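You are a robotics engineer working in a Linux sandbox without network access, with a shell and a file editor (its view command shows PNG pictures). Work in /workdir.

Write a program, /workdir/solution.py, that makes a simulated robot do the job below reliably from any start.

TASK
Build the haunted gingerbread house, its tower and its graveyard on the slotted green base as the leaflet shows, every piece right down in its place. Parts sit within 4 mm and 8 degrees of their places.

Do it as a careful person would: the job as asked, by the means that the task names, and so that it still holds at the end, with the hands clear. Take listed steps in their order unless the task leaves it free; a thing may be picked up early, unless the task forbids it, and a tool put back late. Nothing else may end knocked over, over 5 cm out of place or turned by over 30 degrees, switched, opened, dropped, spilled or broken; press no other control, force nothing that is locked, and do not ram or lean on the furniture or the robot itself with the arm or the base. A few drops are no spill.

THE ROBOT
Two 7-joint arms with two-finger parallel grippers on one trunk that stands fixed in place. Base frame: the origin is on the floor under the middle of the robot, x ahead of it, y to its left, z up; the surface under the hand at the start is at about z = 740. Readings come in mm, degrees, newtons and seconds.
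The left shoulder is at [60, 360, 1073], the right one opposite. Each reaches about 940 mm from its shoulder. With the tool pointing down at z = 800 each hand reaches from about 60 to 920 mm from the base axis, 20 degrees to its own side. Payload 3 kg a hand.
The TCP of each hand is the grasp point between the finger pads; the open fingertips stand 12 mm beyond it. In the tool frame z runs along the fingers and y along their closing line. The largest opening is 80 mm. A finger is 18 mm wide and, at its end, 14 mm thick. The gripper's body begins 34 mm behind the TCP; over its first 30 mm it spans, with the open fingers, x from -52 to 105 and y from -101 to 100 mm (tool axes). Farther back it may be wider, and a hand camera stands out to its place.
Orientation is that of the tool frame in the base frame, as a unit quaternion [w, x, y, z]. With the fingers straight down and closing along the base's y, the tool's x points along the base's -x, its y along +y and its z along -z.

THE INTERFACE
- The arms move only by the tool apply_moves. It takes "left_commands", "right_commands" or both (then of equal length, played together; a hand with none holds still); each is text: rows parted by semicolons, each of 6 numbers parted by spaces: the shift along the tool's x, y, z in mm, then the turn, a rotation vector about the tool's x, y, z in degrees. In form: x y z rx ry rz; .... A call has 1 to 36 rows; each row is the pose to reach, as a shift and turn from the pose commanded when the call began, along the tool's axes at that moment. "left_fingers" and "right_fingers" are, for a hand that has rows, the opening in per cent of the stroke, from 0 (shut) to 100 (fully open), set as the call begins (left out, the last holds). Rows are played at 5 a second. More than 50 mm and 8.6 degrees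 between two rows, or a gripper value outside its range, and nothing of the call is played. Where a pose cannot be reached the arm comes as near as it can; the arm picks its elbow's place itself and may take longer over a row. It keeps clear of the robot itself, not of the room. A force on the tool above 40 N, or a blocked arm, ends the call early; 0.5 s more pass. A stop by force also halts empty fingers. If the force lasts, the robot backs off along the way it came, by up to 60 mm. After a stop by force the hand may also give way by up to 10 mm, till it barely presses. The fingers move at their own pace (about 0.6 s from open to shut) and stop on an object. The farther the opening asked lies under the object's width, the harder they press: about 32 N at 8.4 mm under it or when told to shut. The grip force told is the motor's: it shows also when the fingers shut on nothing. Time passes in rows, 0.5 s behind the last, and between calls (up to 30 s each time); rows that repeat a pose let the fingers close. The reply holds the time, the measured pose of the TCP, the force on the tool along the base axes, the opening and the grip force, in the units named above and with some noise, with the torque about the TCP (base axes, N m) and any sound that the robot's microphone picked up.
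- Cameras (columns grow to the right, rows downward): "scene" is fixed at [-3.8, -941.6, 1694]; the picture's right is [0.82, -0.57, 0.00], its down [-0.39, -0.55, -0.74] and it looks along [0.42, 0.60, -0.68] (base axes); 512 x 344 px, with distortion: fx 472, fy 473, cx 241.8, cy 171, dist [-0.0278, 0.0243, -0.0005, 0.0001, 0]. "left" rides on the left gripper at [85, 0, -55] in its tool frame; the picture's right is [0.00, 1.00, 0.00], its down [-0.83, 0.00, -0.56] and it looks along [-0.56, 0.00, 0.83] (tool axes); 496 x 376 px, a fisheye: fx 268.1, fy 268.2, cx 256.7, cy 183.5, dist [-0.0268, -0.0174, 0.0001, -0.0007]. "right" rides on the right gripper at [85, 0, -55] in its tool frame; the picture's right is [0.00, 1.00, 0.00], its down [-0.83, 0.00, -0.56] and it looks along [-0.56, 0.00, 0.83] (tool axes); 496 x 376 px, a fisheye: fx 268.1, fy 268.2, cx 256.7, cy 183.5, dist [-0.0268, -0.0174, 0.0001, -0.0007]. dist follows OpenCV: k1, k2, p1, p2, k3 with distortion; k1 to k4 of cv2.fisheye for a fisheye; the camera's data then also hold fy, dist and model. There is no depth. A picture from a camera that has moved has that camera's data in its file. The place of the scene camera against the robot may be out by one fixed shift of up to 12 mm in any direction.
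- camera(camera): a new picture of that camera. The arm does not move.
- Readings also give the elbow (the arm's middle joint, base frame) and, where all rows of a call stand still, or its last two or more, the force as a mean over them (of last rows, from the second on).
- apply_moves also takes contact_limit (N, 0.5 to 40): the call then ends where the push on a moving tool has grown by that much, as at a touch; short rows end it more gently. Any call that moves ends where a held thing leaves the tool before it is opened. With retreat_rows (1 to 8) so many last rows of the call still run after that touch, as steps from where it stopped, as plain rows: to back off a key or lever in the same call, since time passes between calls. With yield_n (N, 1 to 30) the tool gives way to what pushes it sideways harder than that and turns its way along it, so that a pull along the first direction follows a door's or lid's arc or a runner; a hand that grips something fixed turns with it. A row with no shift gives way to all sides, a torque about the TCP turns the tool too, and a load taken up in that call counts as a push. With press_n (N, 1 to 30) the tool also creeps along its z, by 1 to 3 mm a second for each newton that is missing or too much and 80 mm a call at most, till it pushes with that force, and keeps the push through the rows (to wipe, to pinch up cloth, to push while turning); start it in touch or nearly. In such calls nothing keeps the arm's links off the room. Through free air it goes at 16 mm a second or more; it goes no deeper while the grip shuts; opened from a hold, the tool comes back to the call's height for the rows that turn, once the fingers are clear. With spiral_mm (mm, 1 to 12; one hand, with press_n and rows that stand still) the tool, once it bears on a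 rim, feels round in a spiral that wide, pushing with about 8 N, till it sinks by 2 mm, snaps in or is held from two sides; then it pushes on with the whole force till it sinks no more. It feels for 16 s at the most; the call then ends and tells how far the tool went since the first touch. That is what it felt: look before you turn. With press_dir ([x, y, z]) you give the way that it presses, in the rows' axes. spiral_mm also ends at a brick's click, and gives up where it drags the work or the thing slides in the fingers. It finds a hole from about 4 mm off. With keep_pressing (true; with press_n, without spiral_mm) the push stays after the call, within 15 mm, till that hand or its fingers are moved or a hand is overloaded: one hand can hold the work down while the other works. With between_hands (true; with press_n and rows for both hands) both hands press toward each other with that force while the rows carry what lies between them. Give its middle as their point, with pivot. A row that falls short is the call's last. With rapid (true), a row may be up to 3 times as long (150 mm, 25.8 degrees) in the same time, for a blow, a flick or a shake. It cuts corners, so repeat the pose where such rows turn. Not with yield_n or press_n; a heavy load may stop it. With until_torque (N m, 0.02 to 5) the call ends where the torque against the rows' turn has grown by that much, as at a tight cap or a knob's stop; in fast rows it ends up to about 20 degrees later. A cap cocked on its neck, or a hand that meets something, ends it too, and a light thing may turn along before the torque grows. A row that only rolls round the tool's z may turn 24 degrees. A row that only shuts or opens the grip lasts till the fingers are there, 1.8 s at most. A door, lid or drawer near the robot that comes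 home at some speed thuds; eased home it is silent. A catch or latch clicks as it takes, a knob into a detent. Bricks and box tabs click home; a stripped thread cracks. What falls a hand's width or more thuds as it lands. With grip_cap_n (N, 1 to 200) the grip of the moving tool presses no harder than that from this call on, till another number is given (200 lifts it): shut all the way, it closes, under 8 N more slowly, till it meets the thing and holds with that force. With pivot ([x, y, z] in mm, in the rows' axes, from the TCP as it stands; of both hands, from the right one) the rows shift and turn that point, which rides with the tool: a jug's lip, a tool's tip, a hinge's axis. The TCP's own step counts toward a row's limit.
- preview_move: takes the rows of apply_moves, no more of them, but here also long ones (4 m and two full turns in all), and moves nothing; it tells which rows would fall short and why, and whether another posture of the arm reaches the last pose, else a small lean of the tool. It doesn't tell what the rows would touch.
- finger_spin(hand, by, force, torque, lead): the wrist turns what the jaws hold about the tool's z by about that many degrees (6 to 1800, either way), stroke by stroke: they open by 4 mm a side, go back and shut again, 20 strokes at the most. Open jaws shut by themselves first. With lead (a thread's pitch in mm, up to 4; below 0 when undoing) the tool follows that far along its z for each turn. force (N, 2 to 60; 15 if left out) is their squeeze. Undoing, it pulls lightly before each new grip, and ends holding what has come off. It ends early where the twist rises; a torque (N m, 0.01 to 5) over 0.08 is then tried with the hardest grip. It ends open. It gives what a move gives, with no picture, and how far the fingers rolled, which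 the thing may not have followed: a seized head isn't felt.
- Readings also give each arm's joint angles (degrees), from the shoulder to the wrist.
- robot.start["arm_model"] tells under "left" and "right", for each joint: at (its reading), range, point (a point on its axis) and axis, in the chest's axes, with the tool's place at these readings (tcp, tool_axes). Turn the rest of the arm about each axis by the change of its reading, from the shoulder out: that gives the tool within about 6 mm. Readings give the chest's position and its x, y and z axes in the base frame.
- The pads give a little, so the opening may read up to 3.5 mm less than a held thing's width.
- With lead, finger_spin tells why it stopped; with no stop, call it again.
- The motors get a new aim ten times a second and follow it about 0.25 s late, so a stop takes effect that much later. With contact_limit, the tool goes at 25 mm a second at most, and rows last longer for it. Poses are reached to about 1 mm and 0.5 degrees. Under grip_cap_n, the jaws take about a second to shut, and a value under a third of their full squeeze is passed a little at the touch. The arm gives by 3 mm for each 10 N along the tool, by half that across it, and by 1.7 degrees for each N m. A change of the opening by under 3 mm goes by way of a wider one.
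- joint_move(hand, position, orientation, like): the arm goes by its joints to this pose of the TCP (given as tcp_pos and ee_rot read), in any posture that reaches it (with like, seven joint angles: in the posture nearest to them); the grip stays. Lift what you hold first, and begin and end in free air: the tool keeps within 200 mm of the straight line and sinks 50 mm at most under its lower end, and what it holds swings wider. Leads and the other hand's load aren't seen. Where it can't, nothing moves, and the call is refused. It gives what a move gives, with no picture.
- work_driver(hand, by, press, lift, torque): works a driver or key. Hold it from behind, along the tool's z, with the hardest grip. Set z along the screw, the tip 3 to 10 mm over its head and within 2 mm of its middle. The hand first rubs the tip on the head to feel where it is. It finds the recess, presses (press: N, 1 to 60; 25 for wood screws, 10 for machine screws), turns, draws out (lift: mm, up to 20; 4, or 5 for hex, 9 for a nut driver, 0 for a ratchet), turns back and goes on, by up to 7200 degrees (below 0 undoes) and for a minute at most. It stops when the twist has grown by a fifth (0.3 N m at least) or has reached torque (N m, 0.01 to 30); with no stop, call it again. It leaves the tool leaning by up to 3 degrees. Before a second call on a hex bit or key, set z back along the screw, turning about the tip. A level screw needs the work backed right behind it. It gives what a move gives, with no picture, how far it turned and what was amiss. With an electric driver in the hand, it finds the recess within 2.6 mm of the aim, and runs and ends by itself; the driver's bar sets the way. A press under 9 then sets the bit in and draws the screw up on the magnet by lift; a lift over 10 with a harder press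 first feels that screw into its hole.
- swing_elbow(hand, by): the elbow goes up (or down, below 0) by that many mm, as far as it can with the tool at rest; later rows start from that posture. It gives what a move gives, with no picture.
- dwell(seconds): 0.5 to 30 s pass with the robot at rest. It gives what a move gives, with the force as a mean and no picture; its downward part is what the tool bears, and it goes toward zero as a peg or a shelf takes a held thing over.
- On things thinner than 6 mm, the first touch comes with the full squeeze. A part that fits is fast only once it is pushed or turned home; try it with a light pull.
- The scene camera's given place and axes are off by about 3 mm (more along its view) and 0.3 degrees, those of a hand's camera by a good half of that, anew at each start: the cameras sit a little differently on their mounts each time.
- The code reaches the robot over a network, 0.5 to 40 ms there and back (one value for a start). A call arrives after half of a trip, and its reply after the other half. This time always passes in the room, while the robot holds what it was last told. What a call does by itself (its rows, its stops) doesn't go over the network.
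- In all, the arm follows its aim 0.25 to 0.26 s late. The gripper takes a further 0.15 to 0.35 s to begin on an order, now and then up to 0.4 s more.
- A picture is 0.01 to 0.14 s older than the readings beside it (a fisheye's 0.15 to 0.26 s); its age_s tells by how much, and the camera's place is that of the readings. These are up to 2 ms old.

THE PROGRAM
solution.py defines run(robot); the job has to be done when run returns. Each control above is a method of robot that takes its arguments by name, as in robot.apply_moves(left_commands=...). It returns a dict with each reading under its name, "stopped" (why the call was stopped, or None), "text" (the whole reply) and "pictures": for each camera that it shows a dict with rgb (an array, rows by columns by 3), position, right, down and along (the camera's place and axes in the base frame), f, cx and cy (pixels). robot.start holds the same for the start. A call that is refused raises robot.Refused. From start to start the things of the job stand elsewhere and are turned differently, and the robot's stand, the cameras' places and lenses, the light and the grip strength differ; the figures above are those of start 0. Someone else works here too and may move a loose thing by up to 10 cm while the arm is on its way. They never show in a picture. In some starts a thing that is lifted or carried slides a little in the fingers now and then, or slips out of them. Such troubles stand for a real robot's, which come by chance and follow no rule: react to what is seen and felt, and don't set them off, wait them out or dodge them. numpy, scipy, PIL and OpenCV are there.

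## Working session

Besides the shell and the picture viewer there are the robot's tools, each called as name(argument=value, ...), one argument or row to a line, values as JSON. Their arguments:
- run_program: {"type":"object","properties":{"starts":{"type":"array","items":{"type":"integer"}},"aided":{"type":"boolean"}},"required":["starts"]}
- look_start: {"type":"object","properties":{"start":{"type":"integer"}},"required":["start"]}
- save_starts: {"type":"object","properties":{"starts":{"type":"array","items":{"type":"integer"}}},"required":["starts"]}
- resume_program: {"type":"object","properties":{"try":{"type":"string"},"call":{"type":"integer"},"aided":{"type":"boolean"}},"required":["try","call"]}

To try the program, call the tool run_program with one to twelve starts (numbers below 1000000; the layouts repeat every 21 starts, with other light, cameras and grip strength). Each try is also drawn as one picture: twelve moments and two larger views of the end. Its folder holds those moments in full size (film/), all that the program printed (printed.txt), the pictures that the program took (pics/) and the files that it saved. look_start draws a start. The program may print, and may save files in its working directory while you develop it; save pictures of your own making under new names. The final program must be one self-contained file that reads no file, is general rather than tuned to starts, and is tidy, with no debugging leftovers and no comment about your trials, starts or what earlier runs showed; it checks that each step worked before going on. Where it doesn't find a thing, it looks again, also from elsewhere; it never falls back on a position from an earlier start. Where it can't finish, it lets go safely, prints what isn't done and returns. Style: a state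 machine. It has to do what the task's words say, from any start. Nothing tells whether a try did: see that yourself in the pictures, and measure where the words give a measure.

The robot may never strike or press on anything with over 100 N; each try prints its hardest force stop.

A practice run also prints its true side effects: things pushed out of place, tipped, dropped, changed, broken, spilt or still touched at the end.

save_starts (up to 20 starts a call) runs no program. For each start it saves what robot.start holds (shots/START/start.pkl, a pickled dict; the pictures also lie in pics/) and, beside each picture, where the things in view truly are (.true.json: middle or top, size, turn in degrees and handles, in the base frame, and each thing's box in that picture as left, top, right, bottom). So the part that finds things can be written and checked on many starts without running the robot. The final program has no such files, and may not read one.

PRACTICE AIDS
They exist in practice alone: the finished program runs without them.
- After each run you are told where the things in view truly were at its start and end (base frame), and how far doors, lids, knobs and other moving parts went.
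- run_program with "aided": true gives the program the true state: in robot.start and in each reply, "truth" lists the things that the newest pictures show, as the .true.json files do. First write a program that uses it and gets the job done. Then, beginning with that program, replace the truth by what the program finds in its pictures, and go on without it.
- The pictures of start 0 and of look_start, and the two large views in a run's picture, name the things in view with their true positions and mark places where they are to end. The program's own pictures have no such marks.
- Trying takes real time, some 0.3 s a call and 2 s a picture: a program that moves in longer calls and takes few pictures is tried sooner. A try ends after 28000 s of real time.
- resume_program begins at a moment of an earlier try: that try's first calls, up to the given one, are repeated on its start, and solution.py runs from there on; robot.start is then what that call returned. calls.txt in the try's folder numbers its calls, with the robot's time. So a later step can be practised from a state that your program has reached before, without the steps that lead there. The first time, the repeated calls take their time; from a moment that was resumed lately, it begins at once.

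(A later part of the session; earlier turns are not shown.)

```bash
cd /workdir/dev; cat src/30_arm.py src/40_world.py
```

```text
# ----------------------------------------------------------------------------------------------
# The robot's body
# ----------------------------------------------------------------------------------------------

HANDS = ("left", "right")
OTHER = {"left": "right", "right": "left"}
STROKE = 80.0
DOWN = turn(y=180)
# The hand's camera in the tool's frame; its axes are the picture's right, down and line of sight.
LENS = pose_of((85, 0, -55), np.array([[0, 1, 0], [-0.8263, 0, -0.5632], [-0.5632, 0, 0.8263]]).T)

# Boxes (x, y, z ranges in the tool's frame): a finger, with y counted from its pad, and the hand.
FINGER = [((-9, 9), (0, 13.4), (-4.5, 12.4)), ((-10, 10), (8, 19.5), (-13, -4.5)), ((-10.5, 10.5), (10, 26), (-34, -13))]
PALM = [((-18, 18), (-96, 96), (-42, -34)), ((-22, 22), (-103, 103), (-78, -40)), ((-30, 30), (-103, 103), (-105, -78)),
        ((-52, -22), (-16, 16), (-82, -43)), ((74, 110), (-14, 14), (-80, -45)), ((28, 76), (-6, 6), (-97, -66)),
        ((-45, 45), (-45, 45), (-200, -100)), ((0, 80), (-80, 0), (-150, -105)), ((-8, 8), (-100, -45), (-122, -105))]
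HAND_BALLS = np.array([(0, 0, -12, 30), (0, -72, -70, 45), (0, -25, -70, 48), (0, 25, -70, 48), (0, 72, -70, 45),
                       (0, -40, -10, 28), (0, 40, -10, 28), (90, 0, -63, 26), (-35, 0, -62, 30), (0, 0, -140, 55),
                       (45, -45, -128, 40)], float)
PAD_Z, APPROACH = 4.0, 40.0
MIRROR = np.array([1, -1, 1])


def gripper_boxes(gap, sweep=0.0):
    """The low and high corners of the gripper's boxes, drawn out backwards by sweep."""
    finger = np.array(FINGER, float) + [[0], [gap / 2], [0]]
    boxes = np.sort(np.concatenate([finger, finger * MIRROR[:, None], PALM]), axis=2)
    return boxes[..., 0] - (0, 0, sweep), boxes[..., 1]


def box_depth(points, boxes):
    """How deep each point lies in the boxes (below zero: outside)."""
    low, high = boxes
    return np.minimum(points[:, None] - low, high - points[:, None]).min(2).max(1)


def box_skin(boxes, spacing, sweep=0.0):
    """Points on the outside of these boxes, drawn out backwards by sweep."""
    low, high = np.array(boxes, float)[..., 0] - (0, 0, sweep), np.array(boxes, float)[..., 1]
    points = np.array([point for a, b in zip(low, high) for point in product(
        *(np.linspace(u, v, 1 + int(np.ceil((v - u) / spacing))) for u, v in zip(a, b)))])
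    return points[box_depth(points, (low, high)) < 0.1]


FINGER_SKIN, PALM_SKIN = box_skin(FINGER, 4.5), box_skin(PALM[:6], 9)
WRIST_SKIN = box_skin(PALM[6:], 20)


@dataclass
class Grasps:
    """All grasps of a kind: the tool's poses in the part's frame by side and number, the part's
    width between the pads and the cost by number."""
    tools: np.ndarray
    widths: np.ndarray
    costs: np.ndarray


@cache
def grasps_of(kind):
    """Each hold of the kind, with the tool leaning about the closing line as far as it can; from the
    side also with the fingertips alone, as a lying part may need."""
    found = []
    leans = range(-135, 136, 15) if kind.sides == ROUND else range(-130, 131, 10)
    for (middle, heading, slant, cost), lean, back in product(kind.holds, leans, (0, 6 if kind.sides == 2 else 4)):
        if back and (abs(lean) < 60 or (kind.sides == 2 and heading == ACROSS)):
            continue
        tool = shift(*middle) @ turn(y=slant) @ turn(z=heading) @ turn(y=lean) @ DOWN @ shift(z=-PAD_Z - back)
        skin = carry(inverse(tool), kind.shape.skin)
        pinched = skin[(np.abs(skin[:, [0, 2]] - (0, PAD_Z)) < 9).all(1), 1]
        width, aside = np.ptp(pinched), (pinched.max() + pinched.min()) / 2
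        if width < STROKE - 4 and box_depth(skin - (0, aside, 0), gripper_boxes(width + 3, APPROACH)).max() < -1:
            found.append((tool @ shift(y=aside), width, cost + 0.4 * back))
    tools, widths, costs = map(np.array, zip(*found))
    return Grasps(np.array([kind.twist(side) @ tools for side in range(kind.sides)]), widths, costs)


class Arm:
    """An arm's kinematics, from the robot's own description. Works on many postures at once."""

    def __init__(self, model, chest):
        self.at = np.array(model["at"], float)
        self.low, self.high = np.array(model["range"], float).T
        self.points = carry(chest, np.array(model["point"], float))
        self.axes = unit(np.array(model["axis"], float)) @ chest[:3, :3].T
        tool_axes = Rotation.from_matrix(np.array(model["tool_axes"], float).T).as_matrix()
        self.tool = chest @ pose_of(model["tcp"], tool_axes)
        self.shoulder = self.points[0]
        self.roll_sign = np.sign(self.axes[6] @ self.tool[:3, 2])
        self.home = self.solve((shift(430, 1.15 * self.shoulder[1], 1060) @ DOWN)[None])[0][0]
        self.trunk = np.array([(*(self.shoulder - (0, 0, drop)), 110) for drop in (0, 150, 300)])

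    def forward(self, joints):
        """The tool's poses, and a point on each joint's axis with that axis."""
        moved = np.tile(np.eye(4), (len(joints), 1, 1))
        points, axes = [], []
        for point, axis, change in zip(self.points, self.axes, np.radians(joints - self.at).T):
            points.append(moved[:, :3, :3] @ point + moved[:, :3, 3])
            axes.append(moved[:, :3, :3] @ axis)
            cross = np.cross(np.eye(3), axis)
            step = np.tile(np.eye(4), (len(joints), 1, 1))
            step[:, :3, :3] += np.sin(change)[:, None, None] * cross + (1 - np.cos(change))[:, None, None] * (cross @ cross)
            step[:, :3, 3] = point - step[:, :3, :3] @ point
            moved = moved @ step
        return moved @ self.tool, np.stack(points, 1), np.stack(axes, 1)

    def step_towards(self, joints, goals, ease):
        """One damped step towards the goals that also eases the elbow up. Returns joints and misses."""
        tools, points, axes = self.forward(joints)
        twist = Rotation.from_matrix(goals[:, :3, :3] @ tools[:, :3, :3].transpose(0, 2, 1)).as_rotvec()
        error = np.hstack([(goals[:, :3, 3] - tools[:, :3, 3]) / 300, twist])
        miss = np.linalg.norm(error, axis=1)
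        error *= np.minimum(1, 0.4 / np.maximum(miss, 1e-9))[:, None]
        rates = np.concatenate([np.cross(axes, tools[:, None, :3, 3] - points) / 300, axes], 2)
        wish = -ease * np.radians(joints) * (0, 0, 1, 0, 0.3, 0, 0)
        stiffness = rates.transpose(0, 2, 1) @ rates + (1e-4 + 0.05 * miss ** 2)[:, None, None] * np.eye(6)
        wanted = error - (wish[:, None] @ rates)[:, 0]
        change = (rates @ np.linalg.solve(stiffness, wanted[..., None]))[..., 0] + wish
        joints = joints + np.degrees(np.clip(change, -0.4, 0.4))
        joints[:, :6] = np.clip(joints[:, :6], self.low[:6] + (4, 4, 4, 24, 4, 6), self.high[:6] - 4)
        return joints, 300 * miss

    def solve(self, goals, joints=None):
        """An elbow-up posture for each goal, near the joints if given, and its strain (inf where the
        goal is out of reach)."""
        if not len(goals):
            return np.zeros((0, 7)), np.zeros(0)
        middle = (self.low[6] + self.high[6]) / 2
        if joints is None:
            reach = goals[:, :3, 3] - 200 * goals[:, :3, 2] - self.shoulder
            joints = np.tile([0.0, 25, 0, 105, 0, 50, 0], (len(goals), 1))
            joints[:, 0] = np.degrees(np.arctan2(reach[:, 1], reach[:, 0])) * np.sign(self.axes[0, 2])
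            off = self.forward(joints)[0][:, :3, :3].transpose(0, 2, 1) @ goals[:, :3, :3]
            joints[:, 6] = self.roll_sign * np.degrees(np.arctan2(off[:, 1, 0] - off[:, 0, 1], off[:, 0, 0] + off[:, 1, 1]))
            for _ in range(14):
                joints, _ = self.step_towards(joints, goals, 0.3)
            joints[:, 6] = (joints[:, 6] - middle + 180) % 360 - 180 + middle
        for _ in range(8):
            joints, miss = self.step_towards(joints, goals, 0.0)
        return joints, np.where(miss < 0.5, self.strain(joints), np.inf)

    def strain(self, joints):
        """A cost for postures near full stretch, near a straight wrist or near a joint's end."""
        room = np.minimum(joints - self.low, self.high - joints)
        cost = (np.maximum(0, 62 - joints[:, 3]) / 20) ** 2 + (np.maximum(0, 22 - joints[:, 5]) / 16) ** 2
        cost += ((np.maximum(0, 30 - room) / 20) ** 2 * (1, 1, 1, 0.3, 1, 0, 1)).sum(1) + (joints[:, 4] / 150) ** 2
        return np.where((room[:, 6] > 7) & (joints[:, 3] > 37), cost, np.inf)

    def balls(self, joints):
        """Balls (x, y, z, radius) that cover the arm, from the upper arm to the wrist."""
        tools, points, _ = self.forward(joints)
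        elbow, wrist = points[:, 3], points[:, 4]
        head = tools[:, :3, 3] - 207 * tools[:, :3, 2]
        chain = [((self.shoulder + elbow) / 2, 80), (elbow, 95), (wrist, 68), (head, 55)]
        chain += [(elbow + share * (wrist - elbow), 72) for share in (0.3, 0.55, 0.8)]
        return np.stack([np.column_stack([middle, np.full(len(tools), radius)]) for middle, radius in chain], 1)

    def all_balls(self, joints):
        """Balls that cover the arm and its hand."""
        hand = np.tile(HAND_BALLS, (len(joints), 1, 1))
        hand[..., :3] = carry(self.forward(joints)[0], HAND_BALLS[:, :3])
        return np.concatenate([self.balls(joints), hand], 1)


def ball_gap(sets, balls):
    """The gap between each set of balls and these balls."""
    return (np.linalg.norm(sets[..., None, :3] - balls[:, :3], axis=-1) - sets[..., None, 3] - balls[:, 3]).min((-1, -2))


# ----------------------------------------------------------------------------------------------
# What is on the table
# ----------------------------------------------------------------------------------------------

@dataclass(eq=False)
class Thing:
    """Something on the table. Its pose is None while it has not been seen, and doubt is how far
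    that pose may be out. A seated part has its tab or peg in a slot or hole; faced is how
    clearly its marks have been seen. What is no part always stands at its level. Misgrips are the
    tool's poses at which it could not be picked up."""
    name: str
    shape: Shape
    kind: Kind = None
    pose: np.ndarray = None
    doubt: float = 0.0
    seated: bool = False
    level: float = None
    faced: float = 0.0
    misgrips: list = field(default_factory=list)

    @property
    def middle(self):
        return carry(self.pose, self.shape.middle)


class World:
    def __init__(self):
        self.base, self.bench = Thing("base", BASE, level=BASE_Z), Thing("bench", BENCH, level=RACK_Z)
        self.leaflet = Thing("leaflet", LEAFLET, doubt=4, level=TABLE_Z)
        self.places = leaflet_places()
        self.racks = [Place(0, name, shift(x, y), "bench") for name, x, y in RACK_SLOTS + RACK_HOLES]
        self.parts = [Thing(place.kind, KINDS[place.kind].shape, KINDS[place.kind]) for place in self.places]

    def seen(self, *but):
        things = [self.base, self.bench, self.leaflet] + self.parts
        return [thing for thing in things if thing.pose is not None and thing not in but]

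    def copy(self):
        things = [self.base, self.bench, self.leaflet] + self.parts
        return deepcopy(self, {id(fixed): fixed for thing in things for fixed in (thing.shape, thing.kind)})

    def open_places(self):
        return [place for place in self.places if place.part is None]

    def spare_parts(self, kind=None):
        """The parts, of this kind if one is named, that are not yet in a place of the leaflet."""
        return [part for part in self.parts
                if kind in (None, part.name) and all(place.part is not part for place in self.places)]

    def below(self, place):
        """The place of the part that bears this one, if a part does."""
        return next((other for other in self.places if other.kind == place.on), None)

    def ground(self, place):
        """The base or the bench, whichever bears this place."""
        return self.bench if place.on == "bench" else self.base

    def goal(self, place):
        """The pose that the part of this place is to have, as things stand now."""
        below = self.below(place)
        if below is None:
            return self.ground(place).pose @ place.pose
        goal = self.goal(below) @ place.pose
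        if below.part is not None:
            goal[:2, 3] = (below.part.pose @ place.pose)[:2, 3]
            if place.on == "roof":
                goal = goal @ turn(z=(yaw_of(below.part.pose) - yaw_of(goal) + 45) % 90 - 45)
        return goal

    def floor(self, points):
        """The height of the table, mat, rack or base under each point."""
        height = np.full(points.shape[:-1], TABLE_Z)
        for slab in (self.bench, self.base):
            for solid in slab.shape.solids if slab.pose is not None else ():
                local, low, high = carry(inverse(slab.pose), points), solid.corners.min(0), solid.corners.max(0)
                over = ((local[..., :2] > low[:2]) & (local[..., :2] < high[:2])).all(-1)
                height[over] = np.maximum(height[over], slab.pose[2, 3] + high[2])
        return height

    def laid_down(self, shape, poses):
        """The poses moved up or down until the shape touches what is under it."""
        corners, poses = carry(poses, shape.corners), poses.copy()
        poses[..., 2, 3] += (self.floor(corners) - corners[..., 2]).max(-1)
        return poses

    def sockets(self, part):
        """The free slots and holes of the racks and the base in which the part can stand."""
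        others = [other.pose[:3, 3] for other in self.seen(part) if other.kind]
        return [place for place in self.racks + self.places
                if place.on in ("base", "bench") and part.kind.fits(KINDS[place.kind].peg)
                and all(np.linalg.norm(other - self.goal(place)[:3, 3]) > 20 for other in others)]

    def borne_by(self, ground):
        """The parts that are seated on the base, or those on the bench."""
        seated = [part for part in self.seen() if part.seated]
        over = [np.abs(carry(inverse(self.base.pose), part.pose[:3, 3])) < BASE.corners.max(0) for part in seated]
        return [part for part, (x, y, _) in zip(seated, over) if (x and y) == (ground is self.base)]

    def put_ground(self, ground, pose):
        """Gives the base or the bench a new pose; what is seated on it goes along."""
        for part in self.borne_by(ground):
            part.pose = pose @ inverse(ground.pose) @ part.pose
        ground.pose = pose


@lru_cache(maxsize=64)
def heights_of(shape, pose_bytes, doubt):
    """The shape's top as seen from above, on a millimetre grid, and that grid's first corner."""
    pose = np.frombuffer(pose_bytes).reshape(4, 4)
    corners, ceiling = carry(pose, shape.corners)[:, :2], 2000.0
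    low, high = np.floor(corners.min(0) - doubt).astype(int), np.ceil(corners.max(0) + doubt).astype(int) + 1
    grid = np.mgrid[low[0]:high[0], low[1]:high[1]].reshape(2, -1).T
    eyes = carry(inverse(pose), np.column_stack([grid, np.full(len(grid), ceiling)]))
    depth = np.min([solid.entry(eyes, -pose[2:3, :3]) for solid in shape.solids], axis=0)
    heights = np.maximum(ceiling - depth, 0).reshape(high - low).astype(np.float32)
    return cv2.dilate(heights, cv2.getStructuringElement(cv2.MORPH_ELLIPSE, (2 * doubt + 1,) * 2)), low


class Terrain:
    """The heights of the table and of these things on it, to keep the robot clear of them."""
    CORNER, CELLS, MARGINS = np.array([200, -850]), np.array([1050, 1600]), (0, 1, 2, 3, 5, 7, 10, 14, 20)

    def __init__(self, things):
        heights = np.full(self.CELLS, 4 * TABLE_Z, np.int16)
        for thing in things:
            patch, low = heights_of(thing.shape, thing.pose.tobytes(), round(thing.doubt))
            (x, y), (width, depth) = np.clip(low - self.CORNER, 0, self.CELLS - patch.shape), patch.shape
            heights[x:x + width, y:y + depth] = np.maximum(heights[x:x + width, y:y + depth], 4 * patch)
        self.layers = [heights]
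        for margin in range(1, self.MARGINS[-1] + 1):
            heights = cv2.dilate(heights, cv2.getStructuringElement(cv2.MORPH_CROSS if margin % 2 else cv2.MORPH_RECT, (3, 3)))
            if margin in self.MARGINS:
                self.layers.append(heights)

    def room(self, points):
        """For each set of points (the last two axes), its distance from the terrain, up to 20 mm."""
        sets = points.reshape(-1, *points.shape[-2:])
        which, number = np.nonzero(sets[..., 2] < self.layers[0].max() / 4 + self.MARGINS[-1])
        near = sets[which, number]
        x, y = np.clip(np.rint(near[:, :2] - self.CORNER).astype(int), 0, self.CELLS - 1).T
        each, doubtful = np.full(len(near), -np.inf), np.arange(len(near))
        for margin, layer in zip(self.MARGINS[::-1], self.layers[::-1]):
            doubtful = doubtful[each[doubtful] < margin]
            above = near[doubtful, 2] - layer[x[doubtful], y[doubtful]] / 4
            each[doubtful] = np.maximum(each[doubtful], np.minimum(margin, above))
        room = np.full(len(sets), float(self.MARGINS[-1]))
        np.minimum.at(room, which, each)
        return room.reshape(points.shape[:-2])

    def finger_room(self, tools, gaps):
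        finger = FINGER_SKIN + np.multiply.outer(np.broadcast_to(gaps, len(tools)) / 2, (0, 1, 0))[:, None]
        return self.room(carry(tools, np.concatenate([finger, finger * MIRROR], 1)))

    def arm_room(self, tools, balls):
        """The room around the hand, less its fingers, and around the arm."""
        under = (balls[:, :, None, :3] + balls[:, :, None, 3:] * UNDERSIDE).reshape(-1, balls.shape[1] * len(UNDERSIDE), 3)
        return np.min([self.room(carry(tools, PALM_SKIN)) - 3.5, self.room(carry(tools, WRIST_SKIN)) - 7,
                       self.room(under) - 5], axis=0)


UNDERSIDE = np.vstack([[(0, 0, -1)]] + [np.column_stack([circle(np.cos(dip), 10), np.full(10, -np.sin(dip))])
                                        for dip in (0, 0.5, 1)])


# ----------------------------------------------------------------------------------------------
# How to take hold of a part and where to put it
# ----------------------------------------------------------------------------------------------

@dataclass
class Stances:
    """An arm at a part in one pose, for every grasp (by side and number): the tool's pose, the
    posture, and the cost and the fingers' opening for picking the part up and for letting it go."""
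    tools: np.ndarray
    joints: np.ndarray
    pick_cost: np.ndarray
    pick_opening: np.ndarray
    put_cost: np.ndarray
    put_opening: np.ndarray


def crowding(room):
    """The cost of having so little room."""
    return np.where(room > 0.4, (np.maximum(0, 7 - room) / 3.5) ** 2, np.inf)


def stances(terrain, arm, grasps, pose, seated):
    tools, sides = (pose @ grasps.tools).reshape(-1, 4, 4), len(grasps.tools)
    widths = np.tile(grasps.widths, sides)
    lean = angle_between(tools[:, :3, 2], -UP)
    cost = np.where(lean < 86, np.tile(grasps.costs, sides) / 2 + (lean / 55) ** 2, np.inf)
    if not seated:
        slant = np.degrees(np.arcsin(np.abs(tools[:, 2, 1]).clip(0, 1)))
        cost += np.where(slant < 30, (slant / 12) ** 2, np.inf)
    joints, room = np.zeros((len(tools), 7)), np.zeros(len(tools))
    live = np.isfinite(cost)
    joints[live], strain = arm.solve(tools[live])
    cost[live] += np.maximum(strain, arm.solve(shift(z=APPROACH) @ tools[live], joints[live])[1])
    live = np.isfinite(cost)
    balls = arm.balls(joints[live])
    room[live] = np.minimum(terrain.arm_room(tools[live], balls), terrain.arm_room(tools[live] @ shift(z=-APPROACH), balls))
    live &= room > 0
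    tables = []
    for slacks in (((18, 0), (11, 0.4), (7, 1.2)), ((10, 0), (6, 0.3), (3.5, 0.8))):
        costs = np.full((len(slacks), len(tools)), np.inf)
        openings = np.minimum(STROKE, widths + np.array(slacks)[:, :1])
        for n, (_, price) in enumerate(slacks):
            rooms = [terrain.finger_room(tools[live] @ shift(z=-back), gaps[live]) + 1.5
                     for back, gaps in ((0, widths), (0, openings[n]), (APPROACH / 2, openings[n]))]
            tight = np.where(np.min(rooms, axis=0) > 2, np.min(rooms + [room[live]], axis=0), 0)
            costs[n, live] = cost[live] + price + crowding(tight)
        tables += [costs.min(0), openings[costs.argmin(0), np.arange(len(tools))]]
    return Stances(*(table.reshape(sides, -1, *table.shape[1:]) for table in [tools, joints] + tables))
```

```bash
cd /workdir/dev; cat src/45_plan.py src/50_body.py
```

```text
@dataclass
class Leg:
    """One carrying of a part: where it is let go and by how many of its sides it is turned there;
    the hand, the grasp and its width, and the posture and the opening for picking it up."""
    cost: float
    part: Thing
    place: Place
    twist: int
    hand: str
    grasp: np.ndarray
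    width: float
    joints: np.ndarray
    opening: float


FACED, WELL_FACED = 0.35, 1.2


def heading_costs(part):
    """The cost of each twist at the part's place, for showing another side than the leaflet does."""
    kind = part.kind
    return (20 if kind.faces == 1 else 3) * (part.faced > FACED) * (np.arange(kind.sides) % (kind.sides // kind.faces) > 0)


# Round patches all over the bench and beside it, each as its middle and two rings of points.
PATCHES = np.array([(np.vstack([[0, 0], circle(13, 6), circle(26, 12)]) + middle) @ np.eye(2, 3)
                    for middle in product(range(-465, 466, 15), range(-120, 121, 15))])


class Ways:
    """The ways in which a part can be carried from where it is."""
    STOPOVER = 3.0

    def __init__(self, world, arms, part):
        self.world, self.arms, self.part = world, arms, part
        self.terrain, self.grasps = Terrain(world.seen(part)), grasps_of(part.kind)
        self.start = self.at(part.pose, part.seated)
        for here, tool in product(self.start, part.misgrips):
            alike = (np.linalg.norm(here.tools[..., :3, 3] - tool[:3, 3], axis=-1) < 9) & (np.abs(here.tools[..., :3, 1] @ tool[:3, 1]) > 0.9)
            here.pick_cost += 1.5 * (alike & (here.tools[..., :3, 2] @ tool[:3, 2] > 0.9))

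    def at(self, pose, seated=True):
        return [stances(self.terrain, self.arms[hand], self.grasps, pose, seated) for hand in HANDS]

    def costs(self, start, end):
        """The cost of each way between two poses: by the twist at the end, hand, side and number."""
        return np.array([[here.pick_cost + np.roll(there.put_cost, -twist, 0) for here, there in zip(start, end)]
                         for twist in range(self.part.kind.sides)])

    def leg(self, place, end, later):
        """The best leg to this place, given what each twist there costs later."""
        costs = self.costs(self.start, end) + np.reshape(later, (-1, 1, 1, 1))
        twist, hand, side, number = np.unravel_index(costs.argmin(), costs.shape)
        here = self.start[hand]
        return Leg(costs.min(), self.part, place, twist, HANDS[hand], self.grasps.tools[side, number],
                   self.grasps.widths[number], here.joints[side, number], here.pick_opening[side, number])

    def rests(self):
        """Places on level, free patches beside the base where the part can be laid, in each way and heading."""
        world, part = self.world, self.part
        patches = carry(world.bench.pose, PATCHES)
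        patches[..., 2] = world.floor(patches) + 20
        middles = patches[:, 0]
        free = (np.ptp(patches[..., 2], axis=1) == 0) & (self.terrain.room(patches) > 19)
        free &= np.linalg.norm(middles - world.base.middle, axis=1) > 190
        nearest = np.min([np.linalg.norm(middles - other.middle, axis=1) for other in world.seen(part)], axis=0)
        merits = np.minimum(nearest, 130) - 0.2 * np.linalg.norm(middles - part.middle, axis=1) - 0.2 * middles[:, 0]
        for _ in range(2):
            if free.any():
                middle = middles[free][merits[free].argmax()]
                free &= np.linalg.norm(middles - middle, axis=1) > 100
                for tilt, heading in product(part.kind.rests[bool(part.kind.peg):], range(0, 360, 60)):
                    pose = shift(*middle) @ turn(z=heading) @ turn(x=tilt) @ shift(*-part.shape.middle)
                    yield Place(0, part.name, inverse(world.bench.pose) @ world.laid_down(part.shape, pose), "bench", False)

    def by_way_of(self, stops, end, headings):
        """The first legs of the ways on which the part is let go at one of these stops and gripped anew."""
        for stop in stops:
            middle = self.at(self.world.goal(stop), stop.socket)
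            onward = self.costs(middle, end).min((1, 2, 3))
            later = [np.min(onward + np.roll(headings, -twist)) for twist in range(len(onward))]
            yield self.leg(stop, middle, np.array(later) + self.STOPOVER + (stop.on == "base") + 2 * (not stop.socket))

    def first_leg(self, place):
        """The first leg of the best way to this place of the leaflet."""
        end, headings = self.at(self.world.goal(place)), heading_costs(self.part)
        legs = [self.leg(place, end, headings)]
        if max(min(here.pick_cost.min() for here in self.start), min(there.put_cost.min() for there in end)) < np.inf:
            for stops, worth_trying in ((self.world.sockets(self.part), 6), (self.rests(), 10)):
                if min(leg.cost for leg in legs) > worth_trying:
                    legs += self.by_way_of(stops, end, headings)
        return min(legs, key=lambda leg: leg.cost)


def best_leg(world, arms, place):
    """The first leg for filling this place with one of the parts seen; None if there is no way."""
    legs = [Ways(world, arms, part).first_leg(place) for part in world.spare_parts(place.kind) if part.pose is not None]
    return min((leg for leg in legs if leg.cost < np.inf), key=lambda leg: leg.cost, default=None)


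def leg_aside(world, arms, part):
    """The leg that puts a part aside where it is handy; None if there is none."""
    ways = Ways(world, arms, part)
    sockets = [socket for socket in world.sockets(part) if socket.on == "bench"]
    for stops in (sockets, ways.rests()):
        middles = [(stop, ways.at(world.goal(stop), stop.socket)) for stop in stops]
        legs = [ways.leg(stop, middle, min(there.pick_cost.min() for there in middle)) for stop, middle in middles]
        if any(leg.cost < np.inf for leg in legs):
            return min(legs, key=lambda leg: leg.cost)
    return None


def rehearsal(world):
    """Fills the open places of a copy of the world one by one, yielding the copy and the place before each."""
    world = world.copy()
    for place in world.open_places():
        yield world, place
        place.part = world.spare_parts(place.kind)[0]
        place.part.pose, place.part.seated, place.part.doubt = world.goal(place), True, 0


def hardest_place(world, arms, base_pose):
    """The highest cost of letting a part go at one of the open places, with the base at this pose."""
    world, worst = world.copy(), 0.0
    world.put_ground(world.base, base_pose)
    for part in world.spare_parts():
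        part.pose = None
    for later, place in rehearsal(world):
        terrain, grasps = Terrain(later.seen()), grasps_of(KINDS[place.kind])
        worst = max(worst, min(stances(terrain, arm, grasps, later.goal(place), True).put_cost.min() for arm in arms.values()))
        if worst == np.inf:
            break
    return worst


def shut_in(world, arms):
    """The loose parts that will be much harder to pick up in their turn than they are now."""
    def pick_cost(within, part):
        return min(here.pick_cost.min() for here in Ways(within, arms, part).start)

    parts = []
    for later, place in rehearsal(world):
        part = later.spare_parts(place.kind)[0]
        now = world.parts[later.parts.index(part)]
        if part.pose is not None and not part.seated and (cost := pick_cost(later, part)) > 6:
            parts += [now] * bool(cost > pick_cost(world, now) + 4)
    return parts


# ----------------------------------------------------------------------------------------------
# Sliding the base to where the hands can reach all of it
# ----------------------------------------------------------------------------------------------

BASE_RIM = np.unique(BASE.edges["at"][:, :2].round(), axis=0) @ np.eye(2, 3) - 7.5 * UP


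def better_base_pose(world, arms):
    """A pose square on the mat for the base, if its places are out of reach where it stands; else None."""
    if hardest_place(world, arms, world.base.pose) < 8:
        return None
    poses = [world.bench.pose @ shift(0, -nearer, BASE_Z - RACK_Z) for nearer in (0, 30, 60)]
    costs = [hardest_place(world, arms, pose) + 0.3 * number for number, pose in enumerate(poses)]
    return poses[np.argmin(costs)] if min(costs) < 8 else None


def base_path(world, goal):
    """Close poses that lead the base to the goal, clear of the racks and, where it can be, of loose parts."""
    start, step, half = world.base.pose, 5.0, 14
    swing = (yaw_of(goal) - yaw_of(start) + 180) % 360 - 180
    shares = np.linspace(0, 1, 12 + int(abs(swing) / 3))
    offsets = step * np.stack(np.meshgrid(*[np.arange(-half, half + 1)] * 2, [0], indexing="ij"), -1)[:, :, 0]
    loose = [part for part in world.spare_parts() if part.pose is not None and part.kind.peg and not part.seated]
    terrains = Terrain(world.seen(world.base, *world.borne_by(world.base), *loose)), Terrain(loose)
    middles = [shift(*(share * (goal - start)[:3, 3])) @ start @ turn(z=share * swing) for share in shares]
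    totals = [np.where(offsets.any(-1), 1e6, 0).astype(np.float32)]
    for middle in middles[1:]:
        fixed, movable = (terrain.room(carry(middle, BASE_RIM) + offsets[:, :, None]) for terrain in terrains)
        costs = 5 * np.clip(7 - fixed, 0, 7) ** 2 + 3 * (movable < 7) + np.linalg.norm(offsets, axis=-1) / 100
        totals.append(cv2.erode(totals[-1], np.ones((3, 3))) + costs.astype(np.float32))
    cell, path = np.array([half, half]), []
    for middle, before in zip(middles[:0:-1], totals[-2::-1]):
        path.append(shift(*offsets[tuple(cell)]) @ middle)
        cells = np.clip(cell + np.array(list(product((0, -1, 1), repeat=2))), 0, 2 * half)
        cell = cells[before[tuple(cells.T)].argmin()]
    return path[::-1]


def swept_parts(world, path):
    """The loose parts that the base would touch on this path."""
    return [part for part in world.spare_parts() if part.pose is not None and not part.seated
            and Terrain([part]).room(carry(np.array(path), BASE_RIM)).min() < 5]


# ----------------------------------------------------------------------------------------------
# Moving the arms
# ----------------------------------------------------------------------------------------------

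class Setback(Exception):
    """A step did not go as meant."""


ROW_SHIFT, ROW_TURN, CALL_ROWS = 45.0, 8.0, 36
JOINT_WEIGHTS = np.array([1.6, 1.4, 1.0, 1.0, 0.6, 0.6, 0.35])
DETOURS = np.array([(-back, 0, up) for back in (0, 50, 130, 250) for up in (0, 30, 70, 120, 180, 260)][1:], float)


def between(start, goal, step=ROW_SHIFT):
    """Poses on the straight way from start to goal, a row apart; the last is the goal."""
    distance, angle = apart(start, goal)
    shares = np.linspace(0, 1, 1 + max(1, int(np.ceil(max(distance / step, angle / ROW_TURN)))))[1:]
    spin = rotation_vector(start[:3, :3].T @ goal[:3, :3])
    return [shift(*(share * (goal - start)[:3, 3])) @ start @ turn(*(share * spin)) for share in shares]


def as_rows(start, poses):
    steps = inverse(start) @ np.array(poses)
    rows = np.hstack([steps[:, :3, 3], rotation_vector(steps[:, :3, :3])])
    return "; ".join(" ".join(f"{value:.3f}" for value in row) for row in rows)


class Body:
    """The robot with its newest readings, what each hand holds (a part and its pose in the tool), and
    each hand's drift: the move from where it reads as being to where its camera last showed it to be."""

    def __init__(self, robot, world):
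        self.robot, self.world, self.reading = robot, world, robot.start
        chest = pose_of(robot.start["chest position"], np.array(robot.start["chest axes"]).T)
        self.arms = {hand: Arm(robot.start["arm_model"][hand], chest) for hand in HANDS}
        self.loads, self.drifts = {hand: None for hand in HANDS}, {hand: np.eye(4) for hand in HANDS}

    def tool(self, hand):
        w, x, y, z = self.reading[f"{hand}_ee_rot"]
        return self.drifts[hand] @ pose_of(self.reading[f"{hand}_tcp_pos"], Rotation.from_quat([x, y, z, w]).as_matrix())

    def joints(self, hand):
        return self.arms[hand].solve(self.tool(hand)[None], np.array([self.reading[f"{hand}_joint angles"]]))[0][0]

    def gap(self, hand):
        return self.reading[f"{hand}_finger_gap"]

    def balls(self, hand):
        """Balls that cover this arm, its hand and its load as they stand."""
        balls = self.arms[hand].all_balls(self.joints(hand)[None])[0]
        if self.loads[hand]:
            part, in_tool = self.loads[hand]
            balls = np.vstack([balls, [*carry(self.tool(hand) @ in_tool, part.shape.middle), part.shape.radius]])
        return balls

    def place_loads(self):
        """Notes in the world where the parts in the hands now are."""
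        for hand, load in self.loads.items():
            if load:
                load[0].pose = self.tool(hand) @ load[1]

    def terrain(self, *but):
        return Terrain(self.world.seen(*but, *(load[0] for load in self.loads.values() if load)))

    def play(self, hand, poses, opening=None, **options):
        """Takes the tool through these poses. Returns why it was stopped, if it was."""
        poses = list(poses)
        while poses:
            start = self.tool(hand)
            turns = np.linalg.norm(rotation_vector(start[:3, :3].T @ np.array(poses)[:CALL_ROWS - 1, :3, :3]), axis=1)
            count = max(1, (np.maximum.accumulate(turns) < 150).sum())
            call, poses = between(start, poses[0])[:-1][:1] + poses[:count], poses[count:]
            orders = {f"{hand}_commands": as_rows(start, call), **options}
            if opening is not None:
                orders[f"{hand}_fingers"], opening = float(np.clip(100 * opening / STROKE, 0, 100)), None
            self.reading = self.robot.apply_moves(**orders)
            if self.reading["stopped"]:
                return self.reading["stopped"]
            if apart(self.tool(hand), call[-1])[0] > 25:
                return "the arm fell short"
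        return None

    def slide(self, hand, goal, step=ROW_SHIFT, **options):
        """A straight move."""
        return self.play(hand, between(self.tool(hand), goal, step), **options)

    def settle(self, hand, goal, within):
        """Small moves until the tool reads as being at the goal."""
        for _ in range(3):
            distance, angle = apart(self.tool(hand), goal)
            if distance < within and angle < 2 * within:
                break
            self.slide(hand, goal, 15)

    def fingers(self, hand, opening):
        self.play(hand, [self.tool(hand)], opening)

    def rest(self):
        self.reading = self.robot.dwell(seconds=0.5)

    def room_along(self, hand, postures, terrain, others, gaps):
        """The room around the arm, its load and its hand, with each of these gaps, at each posture."""
        arm = self.arms[hand]
        tools, balls = arm.forward(postures)[0], arm.all_balls(postures)
        rooms = [terrain.arm_room(tools, arm.balls(postures)) + 2, ball_gap(balls, others) - 10,
                 ball_gap(balls[:, -len(HAND_BALLS):], arm.trunk) - 10, *(terrain.finger_room(tools, gap) for gap in gaps)]
        if self.loads[hand]:
            part, in_tool = self.loads[hand]
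            rooms.append(terrain.room(carry(tools @ in_tool, part.shape.skin[::2])))
        return np.min(rooms, axis=0)

    def route(self, hand, goal, terrain, gaps):
        """Legs of close postures that lead to the goal posture through free air; None if there are none."""
        arm, others = self.arms[hand], self.balls(OTHER[hand])
        ends = np.array([self.joints(hand), goal])
        end_tools = arm.forward(ends)[0]
        end_rooms = self.room_along(hand, ends, terrain, others, gaps)
        nodes = [ends, [arm.home, np.r_[arm.home[:6], ends[0, 6]], np.r_[arm.home[:6], ends[1, 6]]]]
        for joints, tool in zip(ends, end_tools):
            postures, strain = arm.solve(np.array([shift(*way) @ tool for way in DETOURS]), np.tile(joints, (len(DETOURS), 1)))
            nodes.append(postures[np.isfinite(strain)])
        nodes = np.concatenate(nodes)

        def is_free(postures):
            away = np.linalg.norm(arm.forward(postures)[0][:, None, :3, 3] - end_tools[:, :3, 3], axis=2)
            wanted = np.minimum(14, (np.minimum(end_rooms, 10) - 1.5 + 0.08 * np.maximum(0, away - 40)).min(1))
            return self.room_along(hand, postures, terrain, others, gaps) >= wanted

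        def leg(a, b):
            return np.linspace(nodes[a], nodes[b], 2 + int(np.linalg.norm((nodes[a] - nodes[b]) * JOINT_WEIGHTS) / 1.5))

        nodes = nodes[is_free(nodes) | (np.arange(len(nodes)) < 2)]
        lengths = 8 + np.linalg.norm((nodes[:, None] - nodes) * JOINT_WEIGHTS, axis=2)
        checked = set()
        for _ in range(400):
            before = dijkstra(lengths, indices=1, return_predecessors=True)[1]
            if before[0] < 0:
                return None
            path = [0]
            while path[-1] != 1:
                path.append(before[path[-1]])
            for a, b in zip(path, path[1:]):
                if (a, b) not in checked and not is_free(leg(a, b)).all():
                    lengths[a, b] = lengths[b, a] = 0
                    break
                checked.add((a, b))
            else:
                return [leg(a, b) for a, b in zip(path, path[1:])]
        return None

    def travel(self, hand, goal, opening=None):
        """Takes the arm to this posture through free air, moving the other arm away if need be."""
        terrain, gaps = self.terrain(), np.unique(np.linspace(self.gap(hand), opening or self.gap(hand), 3).round())
        crowded = ball_gap(self.arms[hand].all_balls(goal[None]), self.balls(OTHER[hand]))[0] < 20
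        legs = None if crowded else self.route(hand, goal, terrain, gaps)
        if legs is None and not self.is_parked(OTHER[hand]) and goal is not self.arms[hand].home:
            self.park(OTHER[hand])
            legs = self.route(hand, goal, terrain, gaps)
        if legs is None:
            raise Setback(f"no free way for the {hand} arm")
        poses = [self.tool(hand)]
        for leg in legs:
            tools = self.arms[hand].forward(leg)[0]
            paces = np.clip(self.room_along(hand, leg, terrain, self.balls(OTHER[hand]), gaps) / 18, 0.4, 1)
            for tool, beyond, pace in zip(tools, tools[1:], paces[1:]):
                distance, angle = apart(poses[-1], beyond)
                if distance > pace * ROW_SHIFT or angle > pace * ROW_TURN:
                    poses += between(poses[-1], tool)
            poses += between(poses[-1], tools[-1]) + [tools[-1]]
        stopped = self.play(hand, poses[1:-1], opening)
        if stopped:
            raise Setback(f"the {hand} arm was stopped on its way: {stopped}")

    def is_parked(self, hand):
        return np.linalg.norm(self.tool(hand)[:3, 3] - self.arms[hand].forward(self.arms[hand].home[None])[0][0, :3, 3]) < 30

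    def park(self, hand):
        if not self.is_parked(hand):
            self.travel(hand, self.arms[hand].home)
```

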